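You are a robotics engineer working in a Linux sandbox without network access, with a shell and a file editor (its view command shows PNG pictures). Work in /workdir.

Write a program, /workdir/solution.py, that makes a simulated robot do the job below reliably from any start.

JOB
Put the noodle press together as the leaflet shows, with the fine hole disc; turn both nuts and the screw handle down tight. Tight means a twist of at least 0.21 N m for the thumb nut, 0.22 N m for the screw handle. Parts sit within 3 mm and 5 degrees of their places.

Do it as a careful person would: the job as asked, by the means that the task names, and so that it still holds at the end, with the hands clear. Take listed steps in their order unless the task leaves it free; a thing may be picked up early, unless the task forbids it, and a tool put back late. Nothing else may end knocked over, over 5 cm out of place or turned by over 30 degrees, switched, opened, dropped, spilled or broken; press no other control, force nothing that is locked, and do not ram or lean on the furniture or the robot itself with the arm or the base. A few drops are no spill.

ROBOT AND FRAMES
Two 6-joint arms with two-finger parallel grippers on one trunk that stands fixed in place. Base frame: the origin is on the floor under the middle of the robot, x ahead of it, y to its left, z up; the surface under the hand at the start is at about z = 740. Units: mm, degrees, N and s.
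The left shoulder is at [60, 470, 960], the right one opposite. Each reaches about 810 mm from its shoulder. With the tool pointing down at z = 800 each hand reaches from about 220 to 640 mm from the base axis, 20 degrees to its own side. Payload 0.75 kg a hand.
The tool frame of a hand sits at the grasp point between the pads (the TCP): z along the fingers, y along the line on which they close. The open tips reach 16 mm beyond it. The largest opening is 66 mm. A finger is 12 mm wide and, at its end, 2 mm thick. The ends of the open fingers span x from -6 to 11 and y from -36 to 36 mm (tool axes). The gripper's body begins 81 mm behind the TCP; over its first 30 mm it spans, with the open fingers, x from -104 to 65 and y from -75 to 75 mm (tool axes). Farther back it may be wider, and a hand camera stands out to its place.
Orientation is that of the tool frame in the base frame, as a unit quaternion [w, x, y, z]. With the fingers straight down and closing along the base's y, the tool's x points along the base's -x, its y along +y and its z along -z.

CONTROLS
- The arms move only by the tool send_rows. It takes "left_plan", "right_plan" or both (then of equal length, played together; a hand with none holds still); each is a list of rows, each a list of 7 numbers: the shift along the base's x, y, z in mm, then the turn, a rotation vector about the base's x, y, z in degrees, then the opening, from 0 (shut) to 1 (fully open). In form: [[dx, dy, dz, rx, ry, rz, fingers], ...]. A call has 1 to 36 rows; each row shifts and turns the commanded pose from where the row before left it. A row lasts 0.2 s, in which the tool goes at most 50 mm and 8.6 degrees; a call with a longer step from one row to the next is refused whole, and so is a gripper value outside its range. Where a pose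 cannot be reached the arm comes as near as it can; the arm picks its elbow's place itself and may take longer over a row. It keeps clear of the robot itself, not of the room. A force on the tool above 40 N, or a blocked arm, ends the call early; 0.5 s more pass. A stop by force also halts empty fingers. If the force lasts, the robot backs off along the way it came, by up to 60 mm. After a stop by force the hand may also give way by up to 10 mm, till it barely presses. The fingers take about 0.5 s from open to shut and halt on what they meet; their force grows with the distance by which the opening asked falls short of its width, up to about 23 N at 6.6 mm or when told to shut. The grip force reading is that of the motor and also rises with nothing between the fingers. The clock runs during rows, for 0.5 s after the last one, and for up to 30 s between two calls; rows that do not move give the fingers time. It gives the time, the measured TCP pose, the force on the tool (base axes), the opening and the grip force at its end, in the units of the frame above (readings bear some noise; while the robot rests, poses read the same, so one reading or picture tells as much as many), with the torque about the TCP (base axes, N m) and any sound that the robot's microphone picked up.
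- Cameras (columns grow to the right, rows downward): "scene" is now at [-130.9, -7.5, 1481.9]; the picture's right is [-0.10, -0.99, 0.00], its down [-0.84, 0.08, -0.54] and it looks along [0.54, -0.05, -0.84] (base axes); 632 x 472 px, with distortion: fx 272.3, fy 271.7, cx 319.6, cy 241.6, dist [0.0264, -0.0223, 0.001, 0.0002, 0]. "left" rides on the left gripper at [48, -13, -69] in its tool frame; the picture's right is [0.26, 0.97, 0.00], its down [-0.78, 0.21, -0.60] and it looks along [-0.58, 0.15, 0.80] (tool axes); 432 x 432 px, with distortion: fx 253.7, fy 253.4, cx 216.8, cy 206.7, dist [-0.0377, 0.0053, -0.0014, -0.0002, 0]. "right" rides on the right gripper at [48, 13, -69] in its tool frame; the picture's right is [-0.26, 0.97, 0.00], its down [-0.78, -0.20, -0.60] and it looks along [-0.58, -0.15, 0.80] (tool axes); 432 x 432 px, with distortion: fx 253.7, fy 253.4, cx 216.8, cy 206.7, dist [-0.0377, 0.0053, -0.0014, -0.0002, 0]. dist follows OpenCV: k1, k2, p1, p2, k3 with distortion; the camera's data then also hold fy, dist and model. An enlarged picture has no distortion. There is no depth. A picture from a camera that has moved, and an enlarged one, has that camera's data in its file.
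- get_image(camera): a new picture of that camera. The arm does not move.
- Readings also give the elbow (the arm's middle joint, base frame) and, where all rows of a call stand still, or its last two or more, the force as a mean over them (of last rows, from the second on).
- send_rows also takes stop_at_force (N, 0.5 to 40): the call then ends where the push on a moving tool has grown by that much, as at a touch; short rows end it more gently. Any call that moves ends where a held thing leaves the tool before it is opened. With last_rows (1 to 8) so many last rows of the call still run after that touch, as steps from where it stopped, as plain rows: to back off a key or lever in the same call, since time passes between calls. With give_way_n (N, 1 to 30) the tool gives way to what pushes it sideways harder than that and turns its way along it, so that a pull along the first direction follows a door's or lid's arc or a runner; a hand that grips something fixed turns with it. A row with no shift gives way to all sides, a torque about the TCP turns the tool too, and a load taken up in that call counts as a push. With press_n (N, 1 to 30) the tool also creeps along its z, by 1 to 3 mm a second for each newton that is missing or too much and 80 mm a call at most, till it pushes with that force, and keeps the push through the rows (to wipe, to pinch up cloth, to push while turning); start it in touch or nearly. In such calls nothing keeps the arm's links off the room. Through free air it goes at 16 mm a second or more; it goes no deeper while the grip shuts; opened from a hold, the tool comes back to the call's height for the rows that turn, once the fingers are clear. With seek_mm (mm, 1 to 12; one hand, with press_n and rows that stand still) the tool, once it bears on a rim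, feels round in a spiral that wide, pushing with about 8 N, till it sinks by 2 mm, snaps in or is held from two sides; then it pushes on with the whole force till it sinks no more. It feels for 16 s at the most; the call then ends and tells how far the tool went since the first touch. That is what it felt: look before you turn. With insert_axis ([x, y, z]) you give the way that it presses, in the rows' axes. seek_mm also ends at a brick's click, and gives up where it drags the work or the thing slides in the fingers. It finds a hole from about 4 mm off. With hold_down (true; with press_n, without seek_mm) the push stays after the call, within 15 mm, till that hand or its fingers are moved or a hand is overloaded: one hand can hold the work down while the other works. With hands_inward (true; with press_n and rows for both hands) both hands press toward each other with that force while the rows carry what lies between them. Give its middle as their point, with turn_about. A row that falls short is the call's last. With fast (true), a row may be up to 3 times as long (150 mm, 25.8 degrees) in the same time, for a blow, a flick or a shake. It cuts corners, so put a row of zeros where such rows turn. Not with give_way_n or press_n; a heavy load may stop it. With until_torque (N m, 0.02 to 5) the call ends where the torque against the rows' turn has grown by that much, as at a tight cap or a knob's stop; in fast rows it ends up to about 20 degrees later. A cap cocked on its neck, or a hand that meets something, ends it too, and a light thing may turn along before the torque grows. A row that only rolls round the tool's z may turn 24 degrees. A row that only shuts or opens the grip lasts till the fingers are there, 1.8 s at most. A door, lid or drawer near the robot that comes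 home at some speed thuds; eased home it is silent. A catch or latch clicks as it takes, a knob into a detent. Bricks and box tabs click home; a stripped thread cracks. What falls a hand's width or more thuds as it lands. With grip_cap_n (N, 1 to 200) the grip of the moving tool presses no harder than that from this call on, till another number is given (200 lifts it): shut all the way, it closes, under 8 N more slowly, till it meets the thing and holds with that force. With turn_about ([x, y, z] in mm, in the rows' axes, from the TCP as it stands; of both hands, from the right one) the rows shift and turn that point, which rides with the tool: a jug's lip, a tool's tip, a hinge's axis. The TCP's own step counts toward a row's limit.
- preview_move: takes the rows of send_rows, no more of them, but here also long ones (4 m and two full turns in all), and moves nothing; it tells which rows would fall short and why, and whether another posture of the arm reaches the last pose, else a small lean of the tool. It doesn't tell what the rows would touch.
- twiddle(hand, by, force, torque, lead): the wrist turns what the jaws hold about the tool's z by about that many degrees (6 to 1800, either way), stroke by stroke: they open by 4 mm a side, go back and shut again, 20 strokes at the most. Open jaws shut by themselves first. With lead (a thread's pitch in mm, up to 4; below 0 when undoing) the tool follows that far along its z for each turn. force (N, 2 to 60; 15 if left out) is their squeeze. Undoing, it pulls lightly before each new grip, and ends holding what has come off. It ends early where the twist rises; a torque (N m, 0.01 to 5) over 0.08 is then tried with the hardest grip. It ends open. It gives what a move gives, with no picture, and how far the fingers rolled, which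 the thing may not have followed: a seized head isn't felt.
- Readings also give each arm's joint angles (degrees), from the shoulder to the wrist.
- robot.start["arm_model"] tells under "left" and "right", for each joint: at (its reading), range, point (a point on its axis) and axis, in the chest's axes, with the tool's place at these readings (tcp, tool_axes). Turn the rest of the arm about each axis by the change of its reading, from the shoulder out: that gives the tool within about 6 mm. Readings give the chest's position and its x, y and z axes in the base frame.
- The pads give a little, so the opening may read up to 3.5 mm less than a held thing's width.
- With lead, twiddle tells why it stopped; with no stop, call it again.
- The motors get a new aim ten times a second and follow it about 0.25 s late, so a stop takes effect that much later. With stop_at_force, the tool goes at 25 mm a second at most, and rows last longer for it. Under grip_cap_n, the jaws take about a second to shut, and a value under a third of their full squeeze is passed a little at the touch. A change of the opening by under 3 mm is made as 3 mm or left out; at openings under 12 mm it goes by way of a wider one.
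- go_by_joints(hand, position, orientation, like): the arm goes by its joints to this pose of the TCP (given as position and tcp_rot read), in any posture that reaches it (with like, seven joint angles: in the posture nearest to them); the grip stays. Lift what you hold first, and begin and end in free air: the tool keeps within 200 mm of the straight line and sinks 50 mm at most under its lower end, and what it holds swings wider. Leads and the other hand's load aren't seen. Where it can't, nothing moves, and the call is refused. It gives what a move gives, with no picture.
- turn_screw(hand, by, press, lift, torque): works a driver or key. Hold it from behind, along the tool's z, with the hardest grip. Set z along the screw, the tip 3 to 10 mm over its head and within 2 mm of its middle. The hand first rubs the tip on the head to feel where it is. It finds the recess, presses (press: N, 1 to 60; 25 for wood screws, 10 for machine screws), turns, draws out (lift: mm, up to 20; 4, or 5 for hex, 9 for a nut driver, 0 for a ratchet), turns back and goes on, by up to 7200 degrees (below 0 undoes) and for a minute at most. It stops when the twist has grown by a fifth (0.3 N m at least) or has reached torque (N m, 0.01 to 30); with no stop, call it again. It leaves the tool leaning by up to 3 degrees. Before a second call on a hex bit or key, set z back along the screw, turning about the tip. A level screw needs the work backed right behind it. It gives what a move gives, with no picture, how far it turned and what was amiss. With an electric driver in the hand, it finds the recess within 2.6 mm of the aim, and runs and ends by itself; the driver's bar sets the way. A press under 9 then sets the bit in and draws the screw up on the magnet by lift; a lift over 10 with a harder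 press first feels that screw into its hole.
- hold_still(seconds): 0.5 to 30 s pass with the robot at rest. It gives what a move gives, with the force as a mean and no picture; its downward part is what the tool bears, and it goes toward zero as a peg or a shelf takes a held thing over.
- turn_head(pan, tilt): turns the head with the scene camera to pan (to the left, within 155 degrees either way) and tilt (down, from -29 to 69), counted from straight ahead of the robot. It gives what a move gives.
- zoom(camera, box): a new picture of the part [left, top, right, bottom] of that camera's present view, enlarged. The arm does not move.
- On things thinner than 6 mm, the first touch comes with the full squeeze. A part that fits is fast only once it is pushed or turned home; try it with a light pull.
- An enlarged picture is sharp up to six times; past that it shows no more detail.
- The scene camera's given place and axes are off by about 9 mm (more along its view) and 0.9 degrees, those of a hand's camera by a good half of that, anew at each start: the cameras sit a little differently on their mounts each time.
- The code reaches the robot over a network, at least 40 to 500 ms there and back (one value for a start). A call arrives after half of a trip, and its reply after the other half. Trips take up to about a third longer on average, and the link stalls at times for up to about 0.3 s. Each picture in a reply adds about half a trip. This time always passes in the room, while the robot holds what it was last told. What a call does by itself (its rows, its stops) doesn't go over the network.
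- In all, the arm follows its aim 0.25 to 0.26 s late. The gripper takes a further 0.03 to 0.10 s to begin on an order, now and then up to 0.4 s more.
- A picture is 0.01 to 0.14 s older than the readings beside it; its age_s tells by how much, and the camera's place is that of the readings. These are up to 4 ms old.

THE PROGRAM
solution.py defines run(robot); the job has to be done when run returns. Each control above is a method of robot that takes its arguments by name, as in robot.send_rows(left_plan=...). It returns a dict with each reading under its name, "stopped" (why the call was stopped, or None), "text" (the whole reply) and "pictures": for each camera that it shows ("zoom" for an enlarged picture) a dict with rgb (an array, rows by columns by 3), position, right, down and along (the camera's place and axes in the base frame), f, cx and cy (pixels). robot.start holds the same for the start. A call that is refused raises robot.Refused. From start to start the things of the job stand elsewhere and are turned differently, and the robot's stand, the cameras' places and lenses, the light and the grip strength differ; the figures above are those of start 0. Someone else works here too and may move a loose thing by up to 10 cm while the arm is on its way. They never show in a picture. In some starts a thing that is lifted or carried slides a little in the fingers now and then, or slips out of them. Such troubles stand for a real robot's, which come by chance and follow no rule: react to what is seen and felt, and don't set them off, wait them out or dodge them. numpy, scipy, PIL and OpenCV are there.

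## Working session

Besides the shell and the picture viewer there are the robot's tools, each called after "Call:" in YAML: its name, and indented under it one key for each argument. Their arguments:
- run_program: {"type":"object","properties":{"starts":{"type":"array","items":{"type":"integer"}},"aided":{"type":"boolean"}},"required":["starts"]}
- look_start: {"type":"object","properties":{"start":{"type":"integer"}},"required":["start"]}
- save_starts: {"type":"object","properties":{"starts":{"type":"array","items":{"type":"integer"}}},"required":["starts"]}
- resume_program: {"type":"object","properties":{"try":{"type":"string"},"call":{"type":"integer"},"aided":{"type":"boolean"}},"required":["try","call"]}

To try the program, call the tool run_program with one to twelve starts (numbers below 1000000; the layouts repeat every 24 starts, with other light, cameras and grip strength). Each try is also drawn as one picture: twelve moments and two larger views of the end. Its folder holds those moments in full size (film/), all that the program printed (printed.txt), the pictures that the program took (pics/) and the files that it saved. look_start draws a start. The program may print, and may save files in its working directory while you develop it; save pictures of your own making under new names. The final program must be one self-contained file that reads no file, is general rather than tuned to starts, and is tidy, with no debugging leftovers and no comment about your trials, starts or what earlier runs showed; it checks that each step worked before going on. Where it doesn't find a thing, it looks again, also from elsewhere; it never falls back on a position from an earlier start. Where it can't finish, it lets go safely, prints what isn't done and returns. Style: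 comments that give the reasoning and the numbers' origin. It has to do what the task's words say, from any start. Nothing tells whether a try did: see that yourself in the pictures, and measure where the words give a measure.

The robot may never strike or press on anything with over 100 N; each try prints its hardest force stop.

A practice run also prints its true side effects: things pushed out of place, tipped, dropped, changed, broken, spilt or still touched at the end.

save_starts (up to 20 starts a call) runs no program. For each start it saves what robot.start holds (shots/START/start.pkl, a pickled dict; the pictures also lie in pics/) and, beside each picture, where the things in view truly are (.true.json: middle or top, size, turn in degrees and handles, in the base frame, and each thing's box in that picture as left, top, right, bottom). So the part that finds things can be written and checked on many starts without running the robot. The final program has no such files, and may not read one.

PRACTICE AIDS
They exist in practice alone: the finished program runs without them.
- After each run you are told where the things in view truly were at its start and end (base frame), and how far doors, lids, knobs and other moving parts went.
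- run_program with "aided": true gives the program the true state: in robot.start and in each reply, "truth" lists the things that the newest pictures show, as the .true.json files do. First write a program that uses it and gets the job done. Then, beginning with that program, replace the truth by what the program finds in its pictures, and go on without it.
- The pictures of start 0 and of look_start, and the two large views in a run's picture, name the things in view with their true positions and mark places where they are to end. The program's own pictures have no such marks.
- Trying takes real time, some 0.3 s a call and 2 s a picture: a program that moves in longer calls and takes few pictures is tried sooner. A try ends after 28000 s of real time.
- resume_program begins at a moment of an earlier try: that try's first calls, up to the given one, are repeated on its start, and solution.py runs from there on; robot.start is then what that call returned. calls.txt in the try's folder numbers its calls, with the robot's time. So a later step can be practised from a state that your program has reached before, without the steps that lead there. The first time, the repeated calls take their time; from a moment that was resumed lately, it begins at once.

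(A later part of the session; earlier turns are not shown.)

```bash
cd /workdir && cat src/85_plan.py src/90_job.py
```

```text
# ---------------------------------------------------------------- where to take a thing, and how to get it to its place

# hold is the tool's pose in the thing's frame; a plumb grip is one by which the wrist can screw the thing home.
Grip = collections.namedtuple("Grip", "hold width opening cost plumb")
Move = collections.namedtuple("Move", "cost thing arm grip seat")
HOVER = 6.0  # the height over a rim from which a thing is lowered


def aimed(point, depth, tilt=0.0, lean=0.0, x=2.0):
    """The tool pose that has a point so deep between the fingers, tilted about the line on which they close
    and leaning across it. The pads' middle is 2 mm to the tool's +x."""
    turn = rot((lean, 0, 0)) @ rot((0, 180 - tilt, 0))
    return pose(point - turn @ (x, 0, TIP - depth), turn)


def grips(point, depth, width, opening, most, lean=0.0, base=pose(), cost=0.0, plumb=False):
    """Grips at every tilt up to most. Tilting keeps the pads flat on upright walls, and adds to the reach."""
    return [Grip(base @ aimed(point, depth, tilt, lean), width, opening, cost + (tilt / 30) ** 2, plumb)
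            for tilt in (*range(-50, 41, 10), 45, 50, 55) if abs(tilt) <= most]


def on_screw(x, z, yaw):
    """Frames at a point of the lying screw, in which a grip comes down on either flat side of the handle."""
    return [pose((x, 0, z), (side, 0, 0)) @ spun(yaw + turn) for side in (90, -90) for turn in (0, 180)]


GRIPS = {
    # The dish is too wide, so it is pinched by its wall. It hangs level when the fingers lean out with the
    # wall's inner side, by 21 degrees.
    DISH: grips((0, 46, 11.5), 6.5, 3.5, 12, 40, -21) + grips((0, -46, 11.5), 6.5, 3.5, 12, 40, 21),
    DISC: grips((0, 0, 2), 4, 51, WIDEST, 50),
    BARREL: grips((0, 0, 44), 9, 50, WIDEST, 55),
    PISTON: grips((0, 0, 65), 9, 17.8, 40, 55),
    # Far away, the bar can only be had by its round boss, with the fingers pointing outward.
    BAR: [grip for x in (0, -25, 25, -50, 50) for grip in grips((x, 0, 8.5), 4.5, 30, 44, 40, cost=abs(x) / 12)]
         + [grip for yaw in range(30, 151, 20) for grip in grips((0, 0, 20), 2, 28, 42, 40, base=spun(yaw), cost=6)],
    NUT: [Grip(aimed((0, 0, 10), 4.5, x=0), 29.7, 46, 0, True), *grips((0, 0, 10), 4.5, 29.7, 46, 55)],
    # The screw can swing between fingers that hold its handle by the ends. By its shank, or by one half of
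    # the handle, it is only carried.
    SCREW: [grip for base in on_screw(0, 90, 90) for grip in grips((0, 0, 0), 6.5, 62, WIDEST, 30, base=base, plumb=True)]
           + [grip for base in on_screw(0, 44, 90) for grip in grips((0, 0, 0), 7, 12, 30, 55, base=base)]
           + [grip for base in on_screw(-21, 90, 0) + on_screw(21, 90, 0)
              for grip in grips((0, 0, 0), 5.5, 18, 34, 55, base=base, cost=3)],
}


def spins(kind):
    """The turns about its own axis that leave a thing looking the same."""
    return range(0, 360, kind.period or 10)


def way_out(tool):
    """The steepest direction in which the fingers leave a thing without brushing it."""
    return unit(UP - tool[:3, 1] * tool[2, 1])


def released(grip):
    """The opening that lets go."""
    return min(grip.width + 12, grip.opening)


class Seat(collections.namedtuple("Seat", "parent local gate lift drop sideways plumb", defaults=(0, 35, 0, 0, False))):
    """Where a thing is to go: a pose on a parent (None for the table). Over that, in mm: gate is the rim that
    it has to pass, lift the height over the rim from which the hand first looks, and drop where it is let go.
    sideways is how far it has to come in from the side."""

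    @property
    def place(self):
        return self.local if self.parent is None else self.parent.place @ self.local

    def turned(self, kind, angle):
        middle = apply(self.local, (0, 0, kind.shape.middle[2]))
        return self._replace(local=turned_about(self.local, middle, angle * UP))

    def way(self, hold):
        """The tool's poses on the way in; the last but one hovers over the rim."""
        place = self.place
        tool = place @ hold
        way = [shifted(tool, (self.gate + HOVER) * UP), shifted(tool, self.drop * UP)]
        if self.sideways:
            # The inner finger passes the ring only if it leans 9 degrees more, which tips the dish on its near edge.
            out = unit((tool - place)[:3, 3] * (1, 1, 0))
            way = [turned_about(each, place[:3, 3] + 41 * out, 9 * np.cross(UP, out)) for each in way]
            side = self.parent.place[:3, 1]
            way.insert(0, shifted(way[0], self.sideways * side * np.sign(side @ out) + 6 * UP))
        return [shifted(way[0], self.lift * UP)] + way


class Planner:
    """Chooses hand, grip and turn for taking one thing somewhere. others are the kinds and poses of the rest."""

    def __init__(self, rig, thing, others=None):
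        self.rig, self.thing, self.kind = rig, thing, thing.kind
        self.others = rig.layout(but=[thing]) if others is None else others
        self.obstacles = Obstacles(self.others)
        self.grips = sorted(GRIPS[self.kind], key=lambda grip: grip.cost)
        self._takes = {}

    def take(self, arm, grip, place):
        """The least strain with which this grip takes the thing from a place, and the grip so turned."""
        key = arm, id(grip), place.tobytes()
        if key not in self._takes:
            options = [(np.inf, None)]
            for hold in (spun(spin) @ grip.hold for spin in spins(self.kind)):
                tool = place @ hold
                # The tips stay off the table, at the cost of a shallower grip. Only for a disc they go right down.
                sunk = max(0, TABLE + (0 if self.kind is DISC else 1.5) - lowest_tip(tool, grip.opening))
                if tool[2, 2] < -0.45 and sunk < (8 if self.kind is DISC else 3):
                    tool = shifted(tool, sunk * UP)
                    way = [shifted(tool, by * way_out(tool)) for by in (60, 25, 0)]
                    options.append((arm.strain(way, self.obstacles, grip.opening) + sunk / 2,
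                                    grip._replace(hold=inv(place) @ tool)))
            self._takes[key] = min(options, key=lambda option: option[0])
        return self._takes[key]

    def takers(self):
        return [arm for arm in self.rig.arms
                if any(np.isfinite(self.take(arm, grip, self.thing.place)[0]) for grip in self.grips)]

    def put(self, arm, grip, seat):
        """The least strain with which the thing, so held, goes to the seat, and the seat so turned."""
        if seat.plumb and not grip.plumb:
            return np.inf, None
        if seat.plumb and self.kind is SCREW:
            return 0.0, seat  # it changes its pose in the fingers on the way, and the frame stands within reach
        options = [(np.inf, None)]
        for angle in spins(self.kind) if seat.parent else range(0, 360, 20):
            turned = seat.turned(self.kind, angle)
            way = turned.way(grip.hold)
            way[-1] = shifted(way[-1], (3 if seat.parent else 7) * UP)  # at the very end the fingers may touch
            cost = arm.strain(way, self.obstacles, released(grip), least=1)
            if np.isfinite(cost):
                # Up to the seat itself, the thing needs room of its own.
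                load = [moved_balls(tool @ inv(grip.hold), self.kind.balls) for tool in way[:-2 if seat.parent else None]]
                if self.obstacles.room(np.vstack(load), table=False) > (4 if seat.parent else 18):
                    options.append((cost, turned))
        return min(options, key=lambda option: option[0])

    def direct(self, seat, arms, place=None):
        """The best move straight to the seat; None if there is none."""
        best, place = None, self.thing.place if place is None else place
        for grip, arm in itertools.product(self.grips, arms):
            limit = best.cost if best else np.inf
            if grip.cost < limit and grip.plumb >= seat.plumb:
                cost, held = self.take(arm, grip, place)
                if cost + grip.cost < limit:
                    more, turned = self.put(arm, held, seat)
                    if cost + grip.cost + more < limit:
                        best = Move(cost + grip.cost + more, self.thing, arm, held, turned)
        return best

    def aside(self, toward, onward):
        """The best move to a free spot on the table, near one of these arms. onward tells what it would cost
        to go on from a pose there, or None if that pose will not do."""
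        def beyond(point, arms):
            return min(max(norm((point - arm.link.shoulder)[:2]) - 470, 0) for arm in arms)

        def promise(spot):
            room = self.obstacles.room(np.array([[*spot, radius]]), table=False, enough=60)
            return np.inf if room < 15 else (1.5 * beyond(spot, toward) + beyond(spot, takers) - 2 * room
                                             + 0.1 * norm(spot - self.thing.middle))

        takers = self.takers()
        if not takers:
            return None
        lying = self.kind.lying(0, 0)
        lying = shifted(lying, -apply(lying, self.kind.shape.middle) * (1, 1, 0))
        radius = np.ptp(apply(lying, self.kind.balls[:, :3])[:, :2], axis=0).min() / 2
        spots = grid(np.arange(self.rig.near + 30 + radius, 600, 35), np.arange(-560, 561, 35), [TABLE + 10])
        moves = []
        for spot in sorted(spots, key=promise)[:90]:
            seat = Seat(None, shifted(lying, spot * (1, 1, 0)))
            # A first guess at the turn spares most of the search for a move.
            move = any(onward(seat.turned(self.kind, angle).place) is not None
                       for angle in range(0, max(self.kind.period, 1), 60)) and self.direct(seat, takers)
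            if move and apply(move.seat.place, self.kind.balls[:, :3])[:, 0].min() > self.rig.near + 20:
                more = onward(move.seat.place)
                moves += [] if more is None else [move._replace(cost=move.cost + more)]
            if len(moves) == 3:
                break
        return min(moves, key=lambda move: move.cost, default=None)

    def route(self, seat, arms):
        """The move to the seat, or else one to a spot from which another hand or grip gets the thing there."""
        def onward(place):
            move = self.direct(seat, putters, place)
            return move and move.cost

        move = self.direct(seat, arms)
        if move:
            return move
        putters = [arm for arm in arms if any(np.isfinite(self.put(arm, grip, seat)[0]) for grip in self.grips)]
        return self.aside(putters, onward) if putters else None


def make_room(rig, thing, seat, arms, movable):
    """A move that takes away one of the movable parts, if that part keeps the thing from its seat."""
    def distance(other):
        return min(norm((other.middle - point)[:2]) for point in (thing.middle, seat.place[:3, 3]))

    for other in sorted((other for other in movable if distance(other) < 220), key=distance):
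        rest = rig.layout(but=[thing, other])
        if Planner(rig, thing, rest).route(seat, arms):
            def onward(place):
                middle = apply(place, other.shape.middle)
                return 0 if min(norm((middle - point)[:2]) for point in (thing.middle, seat.place[:3, 3])) > 220 else None

            move = Planner(rig, other).aside(rig.arms, onward)
            if move:
                return move
    return None


# ---------------------------------------------------------------- bringing the frame within reach

# path holds the frame's poses; in_way the loose parts that lie on it.
Haul = collections.namedtuple("Haul", "cost arm post path in_way hold")
BAR_SEAT, NUT_SEAT, BOSS_TOP = 190.0, 204.0, 212.0
PINCH = 96.0  # where a post is pinched: just over the bridge, as low as the fingers get


def workable(arm, frame, margin=0.0):
    """Whether this arm's wrist gets upright over both studs and over the screw, even margin mm farther out."""
    for point in ((0, 0, BOSS_TOP + 115), (-STUD, 0, STUD_TOP + 42), (STUD, 0, STUD_TOP + 42)):
        point = apply(frame, point)
        out = unit((point - arm.link.shoulder) * (1, 1, 0))
        q = arm.solve(pose(point + margin * out, rot((0, 0, bearing(out))) @ rot((0, 180, 0))))
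        if q is None or spare(q) < 3:
            return False
    return True


def towed(frame, post, step):
    """The frame's pose after one post is pulled by a small step. It trails like a cart, held back by the friction
    under its base, which on average acts 62 mm from the middle."""
    across = np.cross(UP, frame[:3, 0]) * post
    turn = np.degrees(across @ step / (62 ** 2 + post ** 2))
    return shifted(turned_about(frame, apply(frame, (post, 0, 0)), turn * UP), step)


def hauls(rig, frame, movable):
    """All pulls on a post, straight or curved, that make the frame workable and keep it off what must stay."""
    base = np.c_[grid(np.linspace(-85, 85, 9), np.linspace(-55, 55, 6), [8]), np.full(54, 10)]
    fixed = Obstacles(rig.layout(but=[thing for thing in rig.things if thing.root is frame or thing in movable]))
    loose = {thing: Obstacles([(thing.kind, thing.place)]) for thing in movable}
    at_start = fixed.room(moved_balls(frame.place, base), table=False)
    found = []
    for arm, post, aside, bend in itertools.product(rig.arms, (-STUD, STUD), range(-80, 81, 10), (0, -2, 2, -4, 4)):
        way = bearing(arm.link.shoulder - apply(frame.place, (post, 0, 0))) + aside
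        path, overhang = [frame.place], 0
        while len(path) < 42 and not workable(arm, path[-1], 12):
            path.append(towed(path[-1], post, 10 * rot((0, 0, way + bend * len(path)))[:, 0]))
            balls = moved_balls(path[-1], base)
            overhang = max(overhang, rig.near - balls[:, 0].min())  # a corner may stand out over the table's edge
            if fixed.room(balls, table=False) < min(at_start - 1 + len(path), 14) or overhang > 35:
                break
        else:
            if len(path) < 42:
                lane = np.vstack([moved_balls(place, base) for place in path[::-3]])
                in_way = {thing for thing in movable if loose[thing].room(lane, table=False) < 15}
                relays = sum(norm((thing.middle - arm.link.shoulder)[:2]) > 620 for thing in movable)
                # A frame that is pushed by its rear post would jack-knife.
                pushed = max(0, 0.3 - np.sign(post) * np.cos(np.radians(way - yaw_of(frame.place))))
                cost = len(path) / 8 + len(in_way) + 0.7 * relays + 4 * pushed + overhang / 15 + abs(bend) / 6
                found.append(Haul(cost, arm, post, path, in_way, None))
    return sorted(found, key=lambda haul: haul.cost)


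def layout_after(rig, frame, place, but=()):
    """The kinds and poses of the things, with the frame and what it bears moved to a place."""
    move = place @ inv(frame.place)
    return [(thing.kind, move @ thing.place if thing.root is frame else thing.place)
            for thing in rig.things if thing not in but]


def pinches(rig, haul, frame):
    """The same haul with its best hold on the post, as the tool's pose at the start; None if there is none."""
    arm, best = haul.arm, None
    poses = [haul.path[k] for k in (0, len(haul.path) // 2, -1)]
    posts = [apply(place, (haul.post, 0, PINCH)) for place in poses]
    pull = unit(posts[-1] - posts[0])
    scenes = [Obstacles(layout_after(rig, frame, place, haul.in_way)) for place in poses]
    for yaw, tilt in itertools.product(range(0, 360, 15), (-55, -45, 35, 45, 55)):
        tool = upright(*posts[0], yaw) @ aimed((0, 0, 0), 11, tilt)
        # Pulled along the line on which the fingers close, the post cannot creep out between them.
        cost = haul.cost + 3 * (1 - (tool[:3, 1] @ pull) ** 2)
        if best is None or cost < best.cost:
            for post, scene in zip(posts, scenes):
                there = shifted(tool, post - posts[0])
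                cost += arm.strain([shifted(there, by * way_off(tool)) for by in (40, 20, 0)], scene, 36) / 3
                if np.isinf(cost):
                    break
            if cost < (best.cost if best else np.inf):
                best = haul._replace(cost=cost, hold=tool)
    return best


def way_off(tool):
    """The direction in which tilted fingers leave an upright post."""
    return unit(unit(-tool[:3, 2] * (1, 1, 0)) + 0.4 * UP)


def best_haul(rig, frame, movable):
    best = None
    for haul in hauls(rig, frame, movable):
        if best and haul.cost + 1.5 > best.cost:
            break
        haul = pinches(rig, haul, frame)
        if haul and (best is None or haul.cost < best.cost):
            best = haul
    for thing in movable if best else ():
        # What the frame would shut in has to go first as well.
        if not Planner(rig, thing, layout_after(rig, frame, best.path[-1], [thing, *best.in_way])).takers():
            best.in_way.add(thing)
    return best


def out_of_way(rig, frame, haul, thing):
    """A move that takes a part off the frame's path, to where the hauling arm gets at it afterwards."""
    def onward(place):
        if lane.room(moved_balls(place, thing.kind.balls), table=False) > 25:
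            for grip in later.grips:
                cost = later.take(haul.arm, grip, place)[0] + grip.cost
                if np.isfinite(cost):
                    return cost
        return None

    lane = Obstacles([(FRAME, place) for place in haul.path[::-2]])
    later = Planner(rig, thing, layout_after(rig, frame, haul.path[-1], [thing]))
    return Planner(rig, thing).aside([haul.arm], onward)
# ---------------------------------------------------------------- the job

class Job:
    def __init__(self, robot):
        self.rig = Rig(robot)
        new = functools.partial(Thing, self.rig.belief)
        self.leaflet, self.frame, self.block = new(LEAFLET), new(FRAME), new(BLOCK)
        self.dish, self.barrel, self.piston, self.bar, self.screw = map(new, (DISH, BARREL, PISTON, BAR, SCREW))
        self.discs, self.nuts = [new(DISC), new(DISC)], [new(NUT), new(NUT)]
        # Large things are searched for first: a small one may fit a part of a large one.
        self.loose = [self.frame, self.bar, self.dish, self.screw, self.barrel, self.block, self.piston,
                      *self.discs, *self.nuts]

    def wake(self):
        rig = self.rig
        for arm in rig.arms:
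            arm.follow(arm.eased([arm.goal, PARK]))
        view = rig.head.panorama(np.r_[grid(*ZONE.T, (TABLE, TABLE + 100)), [[850, 0, TABLE + 290]]])
        rig.discover(view, [self.leaflet], np.array([[560, -350], [900, 350]]))
        rig.discover(view, self.loose)
        self.discs.sort(key=lambda disc: -hole_count(view, disc))
        for arm in rig.arms:
            self.calibrate(arm)

    def calibrate(self, arm):
        rig = self.rig
        rig.travel(arm, np.array([-35 * np.sign(arm.link.shoulder[1]), -10, 100, 0, 90, 0]))
        for opening in (10, 33, WIDEST):
            arm.grip(opening)
            view = View(arm.camera.enlarge((40, 90), (382, 432)), arm.camera)
            rig.observe(view, arm)
        for rolls in ((-30, 0, 30), (-120, -90, 90, 120)):
            q = rig.vantage(arm, apply(self.frame.place, (0, 0, 80)), 330, rolls)
            if q is not None:
                rig.travel(arm, q)
                view = arm.camera.shoot()
                for thing in sorted(rig.things, key=lambda thing: thing is not self.frame):
                    if arm.camera.sees(thing.outline)[1].mean() > 0.7:
                        rig.observe(view, thing)
        rig.park(arm)

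    # ---- taking and putting

    def pick(self, move, thing):
        rig, arm = self.rig, move.arm

        def over(height):
            tool = thing.place @ move.hold
            return shifted(tool, height * way_out(tool))

        def look():
            thing.loosen(flat(1, 1))
            if not rig.look(arm.camera, thing):
                raise Trouble(f"the {thing.name} is not where it was")

        rig.park(rig.other(arm))
        arm.grip(move.grip.opening)
        rig.travel(arm, arm.reach(over(70)))
        look()
        arm.glide(over(28), 12)
        look()
        for _ in range(3):
            arm.settle(over(16), -10 * way_out(arm.place))
            look()
            if norm(gap(arm.place, over(16))[:2]) < 1:
                break
        arm.glide(over(0), 5)
        look()
        self.close_on(arm, thing, move.grip)
        arm.glide(shifted(arm.place, 25 * UP), 6)
        self.look_at_load(arm)

    def close_on(self, arm, thing, grip):
        arm.grip(0)
        # The pads give, so the opening reads up to 3.5 mm less than the width.
        if not -4.5 < arm.opening - grip.width < 2 or arm.opening < 0.4:
            raise Trouble(f"the fingers missed the {thing.name}")
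        # Closing has drawn the thing to the middle between the fingers.
        off = (inv(arm.place) @ thing.place @ grip.hold)[1, 3] if thing.kind.period else 0
        thing.put(arm, thing.place, [1, 1.5, 1, 2, 2, 1], arm.place)
        arm.load = thing

    def look_at_load(self, arm):
        for doubt in (0, 5):
            arm.load.loosen([doubt, 0, doubt, doubt, 2 * doubt, 0], arm.place)
            if self.rig.look(arm.camera, arm.load):
                return
        raise Trouble(f"the {arm.load.name} is not as it should be in the fingers")

    def line_up(self, arm, seat, spin, within):
        """Brings the held thing to rest just over the rim of its seat, true to the picture."""
        rig, thing = self.rig, arm.load

        def hover():
            return seat.way(spin, inv(thing.local))[-2]

        for _ in range(4):
            arm.settle(hover())
            points = np.r_[thing.outline, thing.outline - (HOVER + 12) * UP]
            if len(rig.look(arm.camera, seat.parent, thing, points=points)) < 2:
                raise Trouble(f"the {thing.name} and its seat do not both show")
            if norm(gap(thing.place, seat.place)[:2]) < within:
                break

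    def bring(self, arm, seat, spin):
        rig, thing = self.rig, arm.load

        def way():
            return seat.way(spin, inv(thing.local))

        rig.travel(arm, arm.reach(way()[0]))
        thing.loosen([1, 0.2, 1, 1, 2, 0.5], arm.place)
        self.look_at_load(arm)
        for k in range(1, len(way()) - 1):
            if not rig.look(arm.camera, self.frame):
                raise Trouble("the frame is not where it was")
            arm.glide(way()[k], 10)
        rig.look(arm.camera, self.frame, seat.parent)

    def place(self, move, thing):
        rig, arm, seat = self.rig, move.arm, move.seat
        self.bring(arm, seat, move.spin)
        self.line_up(arm, seat, move.spin, 0.7)
        start = arm.place
        depth = (start - seat.way(move.spin, inv(thing.local))[-1])[2, 3] + (0 if seat.drop else 3)
        for d in sorted({min(depth, HOVER + 7), depth}):
            short = arm.push(shifted(start, -d * UP))
            print("push", d, short, arm.reading("ft_force"), gap(seat.place, thing.place))
        arm.relax()
        arm.grip(released(move.grip))
        arm.load = None
        thing.put(seat.parent, seat.place @ spun(move.spin), [1.5, 1.5, 1, 1.5, 1.5, 0.5])
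        arm.glide(shifted(arm.place, 25 * way_out(arm.place)), 6)
        rig.look(arm.camera, self.frame)
        rig.look(arm.camera, thing)
        print("seated", thing.name, gap(seat.place, thing.place))
```

```bash
cd /workdir && cat dev/harness.py dev/plantest.py dev/expC.py dev/expG.py dev/show.py tools/build.sh dev/tools.py dev/draw.py
```

```text
# ======== DEV HARNESS ========
import pickle,time,os,traceback
exec(open('/workdir/dev/draw.py').read())
class Spy:
    def __init__(s,robot): s._r=robot; s.start=robot.start; s.n=0; s.truth={}; s.t=0; s._note(robot.start)
    def _note(s,r):
        s.t=r.get('time',s.t)
        if r.get('truth'): s.now=r['truth']
    def __getattr__(s,name):
        f=getattr(s._r,name)
        def g(**kw):
            s.n+=1; r=f(**kw); s._note(r)
            if r.get('stopped'): print('  !! stop at call',s.n,name,r['stopped'])
            if 'sound' in r.get('text','').lower() or 'heard' in r.get('text','').lower(): print('  !! sound at',s.n,[l for l in r['text'].split('\n') if 'sound' in l.lower() or 'heard' in l.lower()])
            if name not in('send_rows','zoom','hold_still'): print('  >>',name,kw,[l for l in r['text'].split('\n') if not l.startswith(('left_','right_','chest','head','time'))])
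            return r
        return g
SPY=None; LOGV=[]
_locate=locate
def locate(*a):
    f=_locate(*a); LOGV.append(f); del LOGV[:-3]; return f
_observe=Rig.observe
def observe(self,view,node,*a,**k):
    before=node.place; cam=view.camera; rel0=inv(cam.place)@node.place
    ok=_observe(self,view,node,*a,**k); f=LOGV[-1]
    name=getattr(node,'name','fingers'); d=gap(before,f.place)
    tr=''
    if "now" in SPY.__dict__ and node not in self.arms:
        T=[t for t in SPY.now if NAMES.get(t['name']) is node.kind]
        if T:
            t=min(T,key=lambda t:norm(node.middle-t['centre'])); tr=' err %s tilt %.1f/%s'%(np.round(node.middle-t['centre'],1),tilt_of(node.place),t.get('tilt'))
    print('    [%d] %s sees %-7s %s sc %.2f n %d sur %.1f d %s%s'%(SPY.n,cam.name,name,'ok' if ok else 'NO',f.score,f.count,f.surprise,np.round(d,1),tr))
    os.makedirs('ov',exist_ok=True)
    shape=jaws(node.opening) if node in self.arms else node.shape
    if cam.arm or view.width<700:
        items=[(t.shape,t.place) for t in self.things]+[(jaws(a.opening),a.place) for a in self.arms]
        pickle.dump(dict(jpg=cv2.imencode('.png',view.rgb)[1] if not os.path.exists('ov/%04d.pkl'%SPY.n) or 1 else None,f=view.f,cx=view.cx,cy=view.cy,place=view.place,
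            things=[(t.kind.name,t.place) for t in self.things],jaws=[(a.opening,a.place) for a in self.arms],name=name,fit=f.place,ok=ok),open('ov/%04d.pkl'%SPY.n,'wb'))
    elif not os.path.exists('ov/%04d.jpg'%SPY.n): cv2.imwrite('ov/%04d.jpg'%SPY.n,view.rgb[...,::-1])
    return ok
Rig.observe=observe
_settle=Arm.settle
def settle(self,tool,*a,**k):
    n=SPY.n; _settle(self,tool,*a,**k); print('    settle %s in %d: %s'%(self.hand,SPY.n-n,gap(self.place,tool)))
Arm.settle=settle
def _globals():
    return {k:v for k,v in globals().items() if isinstance(v,(Kind,type)) and getattr(v,'__module__',None)==Kind.__module__}
def checkpoint(job,label=''):
    G=_globals(); ids={id(v):k for k,v in G.items()}; ids.update({id(v.shape):k+'.shape' for k,v in G.items() if isinstance(v,Kind)})
    class P(pickle.Pickler):
        def persistent_id(s,o): return 'robot' if o is job.rig.robot else ids.get(id(o))
    job.rig.last={k:v for k,v in job.rig.last.items() if k!='pictures'}
    with open('ck_%d.pkl'%SPY.n,'wb') as f: P(f).dump(job)
    print('== checkpoint',SPY.n,label,'t=%.0f cpu=%.0f'%(SPY.t,time.process_time()))
def restore(path):
    class U(pickle.Unpickler):
        def persistent_load(s,k): return SPY if k=='robot' else eval(k)
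    job=U(open(path,'rb')).load(); SPY.n=int(path.split('_')[-1][:-4]); return job
def spy(robot):
    global SPY
    SPY=Spy(robot); return SPY
# offline: run the planning logic on layouts, teleporting things
exec(open('/workdir/dev/tools.py').read()); exec(open('/workdir/dev/top.py').read())
exec(open('/workdir/dev/offl.py').read().split("def pano")[0].split('\n',2)[2])
LAY=pickle.load(open('/workdir/dev/lay.pkl','rb')); FK=Fake(24)
def setup(l):
    job=Job(FK); rig=job.rig
    for a in rig.arms: a.q=a.goal=PARK; a.correct(0)
    N=dict(leaflet=job.leaflet,frame=job.frame,block=job.block,dish=job.dish,barrel=job.barrel,piston=job.piston,bar=job.bar,screw=job.screw,disc=job.discs[0],star=job.discs[1],nut0=job.nuts[0],nut1=job.nuts[1])
    for k,t in N.items(): t.put(None,l[k],flat(1)); rig.things.append(t)
    for d in job.discs:
        s=Thing(rig.belief,STAND); s.put(None,STAND.lying(*d.place[:2,3]),flat(1)); rig.things.append(s)
    return job
def randlay(seed):
    r=np.random.default_rng(seed); l0=LAY[r.integers(12)]; l={k:l0[k] for k in('leaflet','block','disc','star')}
    c=l0['leaflet'][1,3]; cy=l0['star'][1,3]-190; near=l0['star'][0,3]-25
    def fit(k,kind,xs,ys,room):
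        for _ in range(2000):
            p=kind.lying(r.uniform(*xs),cy+r.uniform(*ys),r.uniform(0,360)); b=moved_balls(p,kind.balls)
            m=apply(p,kind.shape.middle)
            if b[:,0].min()>near-(15 if k!='screw' else 50) and abs(m[1])<545 and min(norm(m[:2]-(60,y)) for y in(470,-470))<720 and (inv(l['leaflet'])@[*m,1])[2]>40 and Obstacles([(KINDS[n],q) for n,q in l.items()]).room(b,False)>room: l[k]=p; return
        raise Exception(k)
    fit('frame',FRAME,(365,520),(-50,70),15); fit('dish',DISH,(420,620),(280,440),15); fit('bar',BAR,(390,630),(-420,-190),10); fit('screw',SCREW,(280,590),(-350,-40),10)
    fit('barrel',BARREL,(295,660),(-100,300),12); fit('piston',PISTON,(295,630),(-430,-50),12); fit('nut0',NUT,(305,650),(-350,50),10); fit('nut1',NUT,(305,650),(-350,50),10)
    return l
if __name__=='__main__':
  for n in map(int,sys.argv[1:]):
    job=setup(LAY[n] if n<12 else randlay(n)); rig=job.rig; F=job.frame; t0=time.time(); out=[]; bad=[]
    rig.near=job.discs[1].place[0,3]-70; builder=[]
    steps=[(job.dish,Seat(F,pose((0,0,12)),0,50,sideways=92)),(job.discs[0],Seat(F,pose((0,0,74)),16,60,drop=18)),(job.barrel,Seat(F,pose((0,0,77)),13,50)),(job.piston,Seat(job.barrel,pose(),60,25)),
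      (job.bar,Seat(F,pose((0,0,190)),30,20)),(job.nuts[0],Seat(F,pose((-75,0,204)),16,12,plumb=True)),(job.nuts[1],Seat(F,pose((75,0,204)),16,12,plumb=True)),(job.screw,Seat(F,pose((0,0,155)),57,10,plumb=True))]
    def do(m):
        out.append('%s%s %s%.0f'%(m.thing.name,'' if m.seat.parent else '>%d,%d'%tuple(m.seat.place[:2,3]),m.arm.hand[0],m.cost)); m.thing.put(m.seat.parent,m.seat.place,flat(1))
    def movable(): return [t for t,s in steps if t.parent is None and t.kind is not DISC]
    def haul():
        h=best_haul(rig,F,movable())
        if not h: bad.append('NO HAUL %d'%len(hauls(rig,F,movable()))); return False
        out.append('HAUL %s %d turn %.0f c%.0f'%(h.arm.hand,len(h.path)*10-10,wrap(yaw_of(h.path[-1])-yaw_of(h.path[0])),h.cost))
        lane=Obstacles([(FRAME,p) for p in h.path])
        for t in h.in_way:
            m=out_of_way(rig,F,h,t)
            if m: do(m)
            else: bad.append('NO CLEAR '+t.name)
        F.local=h.path[-1]; return True
    for thing,seat in steps:
        for k in range(6):
            able=[a for a in rig.arms if workable(a,F.place)]
            arms=able if seat.plumb else rig.arms
            m=None if thing is job.bar and not able else Planner(rig,thing).route(seat,arms) or make_room(rig,thing,seat,arms,[t for t in movable() if t is not thing])
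            if m: do(m)
            elif able or not haul(): break
            if thing.parent: break
        if not thing.parent: bad.append(thing.name+' NONE'); cv2.imwrite('/tmp/f_%d.png'%n,topview(rig.layout(),'%d %s'%(n,bad),[[(rig.near,-650),(rig.near,650)],ring_of(60,0,5)[:,:2]+thing.middle[:2]])[...,::-1]); thing.put(seat.parent,seat.place,flat(1))
        if any('HAUL' in b for b in bad): break
    if bad or not os.environ.get('Q'): print(n,'%.0fs'%(time.time()-t0),bad,'; '.join(out),flush=True)
def run(robot):
    job=Job(spy(robot)); rig=job.rig
    job.wake()
    for a in rig.arms: print(a.hand,'band',a.band,'err',a.errors,'cam',gap(a.camera.told,a.camera.local))
    checkpoint(job,'awake')
    F=job.frame; best=(np.inf,)
    for arm in rig.arms:
        ob=rig.obstacles(arm)
        for x in(-STUD,STUD):
            p=apply(F.place,(x,0,100))
            for yaw in range(0,360,10):
                for tilt in(35,45,55,-35,-45):
                    T=aimed(p,yaw,tilt)@pose((0,0,7)); back=-T[:3,2]*(1,1,0); back=unit(back)
                    c=rig.strain(arm,[T,shifted(T,25*back),shifted(T,50*back+20*UP)],ob,40)+norm(p-arm.link.shoulder)/100
                    if c<best[0]: best=c,arm,x,yaw,tilt,T,back
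    c,arm,x,yaw,tilt,T,back=best; print(best[0],arm.hand,best[2:5]); hold=inv(F.place)@T
    arm.grip(40); rig.travel(arm,arm.solve(shifted(T,50*back+20*UP))); rig.look(arm.camera,F)
    arm.settle(shifted(F.place@hold,28*back),-10*back); rig.look(arm.camera,F)
    arm.glide(F.place@hold,5); print('at',gap(arm.place,F.place@hold)); rig.look(arm.camera,F)
    arm.grip(0); print('open',arm.opening,arm.reading('finger_force'),arm.reading('ft_force'))
    checkpoint(job,'pinched')
    way=unit((arm.link.shoulder-arm.place[:3,3])*(0.3,1,0)); p0=arm.place; rel=inv(arm.place)@F.place
    for k in range(1,9):
        a0=arm.place; arm.glide(shifted(p0,way*k*12),4,touching=True)
        print(k,'moved',gap(p0,arm.place),'force',arm.reading('ft_force'),arm.reading('torque'),arm.opening)
        F.put(None,shifted(F.place,(arm.place[:3,3]-a0[:3,3])*(1,1,0)),[4,4,2,1.5,1.5,5]); rig.look(arm.camera,F)
    arm.grip(40); arm.glide(shifted(arm.place,50*back+20*UP)); rig.park(arm)
def run(robot):
    spy(robot); job=restore('/workdir/runs/022_start0/ck_47.pkl'); rig=job.rig
    rig.call('hold_still',seconds=0.5)
    thing=job.screw; arm=rig.arms[1]
    def tell(l):
        best=None; v=arm.camera.shoot(); hp=apply(thing.place,(0,0,90)); ax=thing.place[:3,0]
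        for a in range(-100,101,10):
            p=pose(hp,ax*a)@pose(-hp)@thing.place
            sp=np.diag(np.square([2,2,2,4,4,4.]))
            f=refine(v,SCREW.shape,p,p,sp,rig.blockers(v,thing),14)
            if best is None or f.merit>best.merit: best=f
        thing.put(arm,best.place,[2,2,2,2,2,2]); _observe(rig,v,thing)
        print('   ',l,'sc %.2f'%best.score,'open',arm.reading('opening'),'force',arm.reading('finger_force'),'handle',apply(thing.local,(0,0,90)),'ang %.0f'%tilt_of(thing.local@pose(turn=(180,0,0))),'tip',thing.place[:3,3]-(0,0,TABLE))
    for cap in(1.0,1.5,2.0):
        print('CAP',cap)
        hp=apply(thing.place,(0,0,90)); p0=arm.place; p0=shifted(p0,hp-apply(p0,(3,0,9.5)))
        arm.glide(shifted(p0,14*UP),5); arm.settle(shifted(p0,14*UP)); arm.glide(p0,4)
        arm.order=0; arm._send([np.zeros(6)]*8,grip_cap_n=cap)
        thing.put(arm, thing.place, [1, 1.5, 1, 2, 2, 1], arm.place); arm.load=thing
        tell('shut')
        tip=apply(thing.place,(0,0,0))-apply(thing.place,(0,0,90)); tip[2]=0
        def arc(a): return shifted(p0,tip*(1-np.cos(np.radians(a)))+UP*(90*np.sin(np.radians(a))-9.4*(1-np.cos(np.radians(a)))))
        last=0
        for a in(15,30,50,70,90):
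            arm.follow([arm.reach(arc(b),arm.goal) for b in np.arange(last+2.5,a+.1,2.5)]); tell(a); last=a
        arm.glide(shifted(arm.place,-4*UP),2); tell('down')
        arm._send([np.zeros(6)]*3,grip_cap_n=200); tell('hard')
        checkpoint(job,'stood')
        if cap==2: break
        arm._send([np.zeros(6)]*3,grip_cap_n=4)
        arm.follow([arm.reach(arc(b),arm.goal) for b in np.arange(90,-.1,-3)]); tell('back')
        arm.push(shifted(arm.place,-2*UP))
        arm.order=WIDEST; arm._send([np.zeros(6)]*3,grip_cap_n=200); arm.load=None
        thing.put(None,thing.place,[3,3,3,3,3,3]); arm.relax(); arm.glide(shifted(arm.place,20*UP)); rig.look(arm.camera,thing)
# usage: show.py run call [call...]  -> /tmp/a.png with overlays
exec(open('/workdir/dev/tools.py').read())
K={k.name:k for k in list(globals().values()) if isinstance(k,Kind)}
class C: place=np.eye(4); arm=None
ims=[]; up=float(os.environ.get('UP',1)); d=glob.glob('/workdir/runs/'+sys.argv[1]+'*')[0]
for n in sys.argv[2:]:
    e=pickle.load(open(d+'/ov/%04d.pkl'%int(n),'rb')); C.place=e['place']
    v=View(dict(rgb=cv2.imdecode(e['jpg'],1),f=e['f'],cx=e['cx'],cy=e['cy']),C)
    it=[(K[k].shape,p) for k,p in e['things']]+[(jaws(o),p) for o,p in e['jaws']]
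    im=overlay(v,[] if os.environ.get('RAW') else it,up,it); cv2.putText(im,'%s %s %s'%(n,e['name'],e['ok']),(3,14),0,.5,(255,0,0),1); ims.append(im)
montage(ims,min(len(ims),int(os.environ.get('COLS',3))))
#!/usr/bin/env python3
import glob,sys,os
os.chdir('/workdir')
s='\n\n\n'.join(open(f).read().strip('\n') for f in sorted(glob.glob('src/*.py'))+sys.argv[1:])+'\n'
exec(compile(s,'s','exec'),{'__name__':'s'}); open('solution.py','w').write(s); print(s.count('\n'),'lines')
import pickle,glob,sys,os,time
for _f in sorted(glob.glob('/workdir/src/*.py')):
    exec(compile(open(_f).read(),_f,'exec'))
exec(open('/workdir/dev/draw.py').read())
np.set_printoptions(precision=2,suppress=True,linewidth=200)
def overlay(view,items,up=2,others=()):
    im=cv2.resize(view.rgb,None,fx=up,fy=up,interpolation=cv2.INTER_CUBIC)
    im=(255*(im/255.)**0.7).astype(np.uint8)
    for shape,place in items:
        t=Trace(view,shape,place,[o for o in others if o[0] is not shape or o[1] is not place],spacing=5,most=1000)
        if not len(t): continue
        px,_,_=t.pixels(place)
        for (u,v),w in zip((px+.5)*up-.5,t.weight):
            cv2.circle(im,(int(round(u*16)),int(round(v*16))),12,(255,0,255) if w>=.6 else (0,255,255),-1,cv2.LINE_AA,4)
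    return im
def montage(ims,cols,path='/tmp/a.png'):
    from PIL import Image
    w=max(i.shape[1] for i in ims); h=max(i.shape[0] for i in ims)
    W=Image.new('RGB',(w*cols,h*((len(ims)+cols-1)//cols)))
    for k,i in enumerate(ims): W.paste(Image.fromarray(i),(w*(k%cols),h*(k//cols)))
    W.save(path)
NAMES={'press frame':FRAME,'catch dish':DISH,'fine hole disc':DISC,'star disc':DISC,'press barrel':BARREL,'press piston':PISTON,'cross bar':BAR,'thumb nut':NUT,'screw handle':SCREW}
```

```bash
cd /workdir && ls runs | tail -30; ls start0/pics; cat start0/pics/000_scene.json | head -40; ls shots shots/24 shots/24/* | head -50
```

```text
008_start8
008_start9
009_start0
010_start0
011_start24
011_start25
011_start26
011_start27
011_start28
011_start29
011_start30
011_start31
011_start32
011_start33
011_start34
011_start35
012_start0
013_start0
014_start0
015_start0
015_start28
016_start0
017_start0
017_start28
018_start0
019_start0
020_start0
021_start0
022_start0
023_start0
000_left.json
000_left.png
000_right.json
000_right.png
000_scene.json
000_scene.png
{"position": [-130.9, -7.5, 1481.9], "right": [-0.0996, -0.995, 0.0], "down": [-0.838, 0.0839, -0.5392], "along": [0.5365, -0.0537, -0.8422], "f": 272.3, "cx": 319.6, "cy": 241.6, "fy": 271.7, "dist": [0.0264, -0.0223, 0.001, 0.0002, 0], "model": "radial", "age_s": 0.027}shots:
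0
1
10
11
2
3
4
5
6
7
8
9ls: cannot access 'shots/24': No such file or directory
ls: cannot access 'shots/24/*': No such file or directory
```

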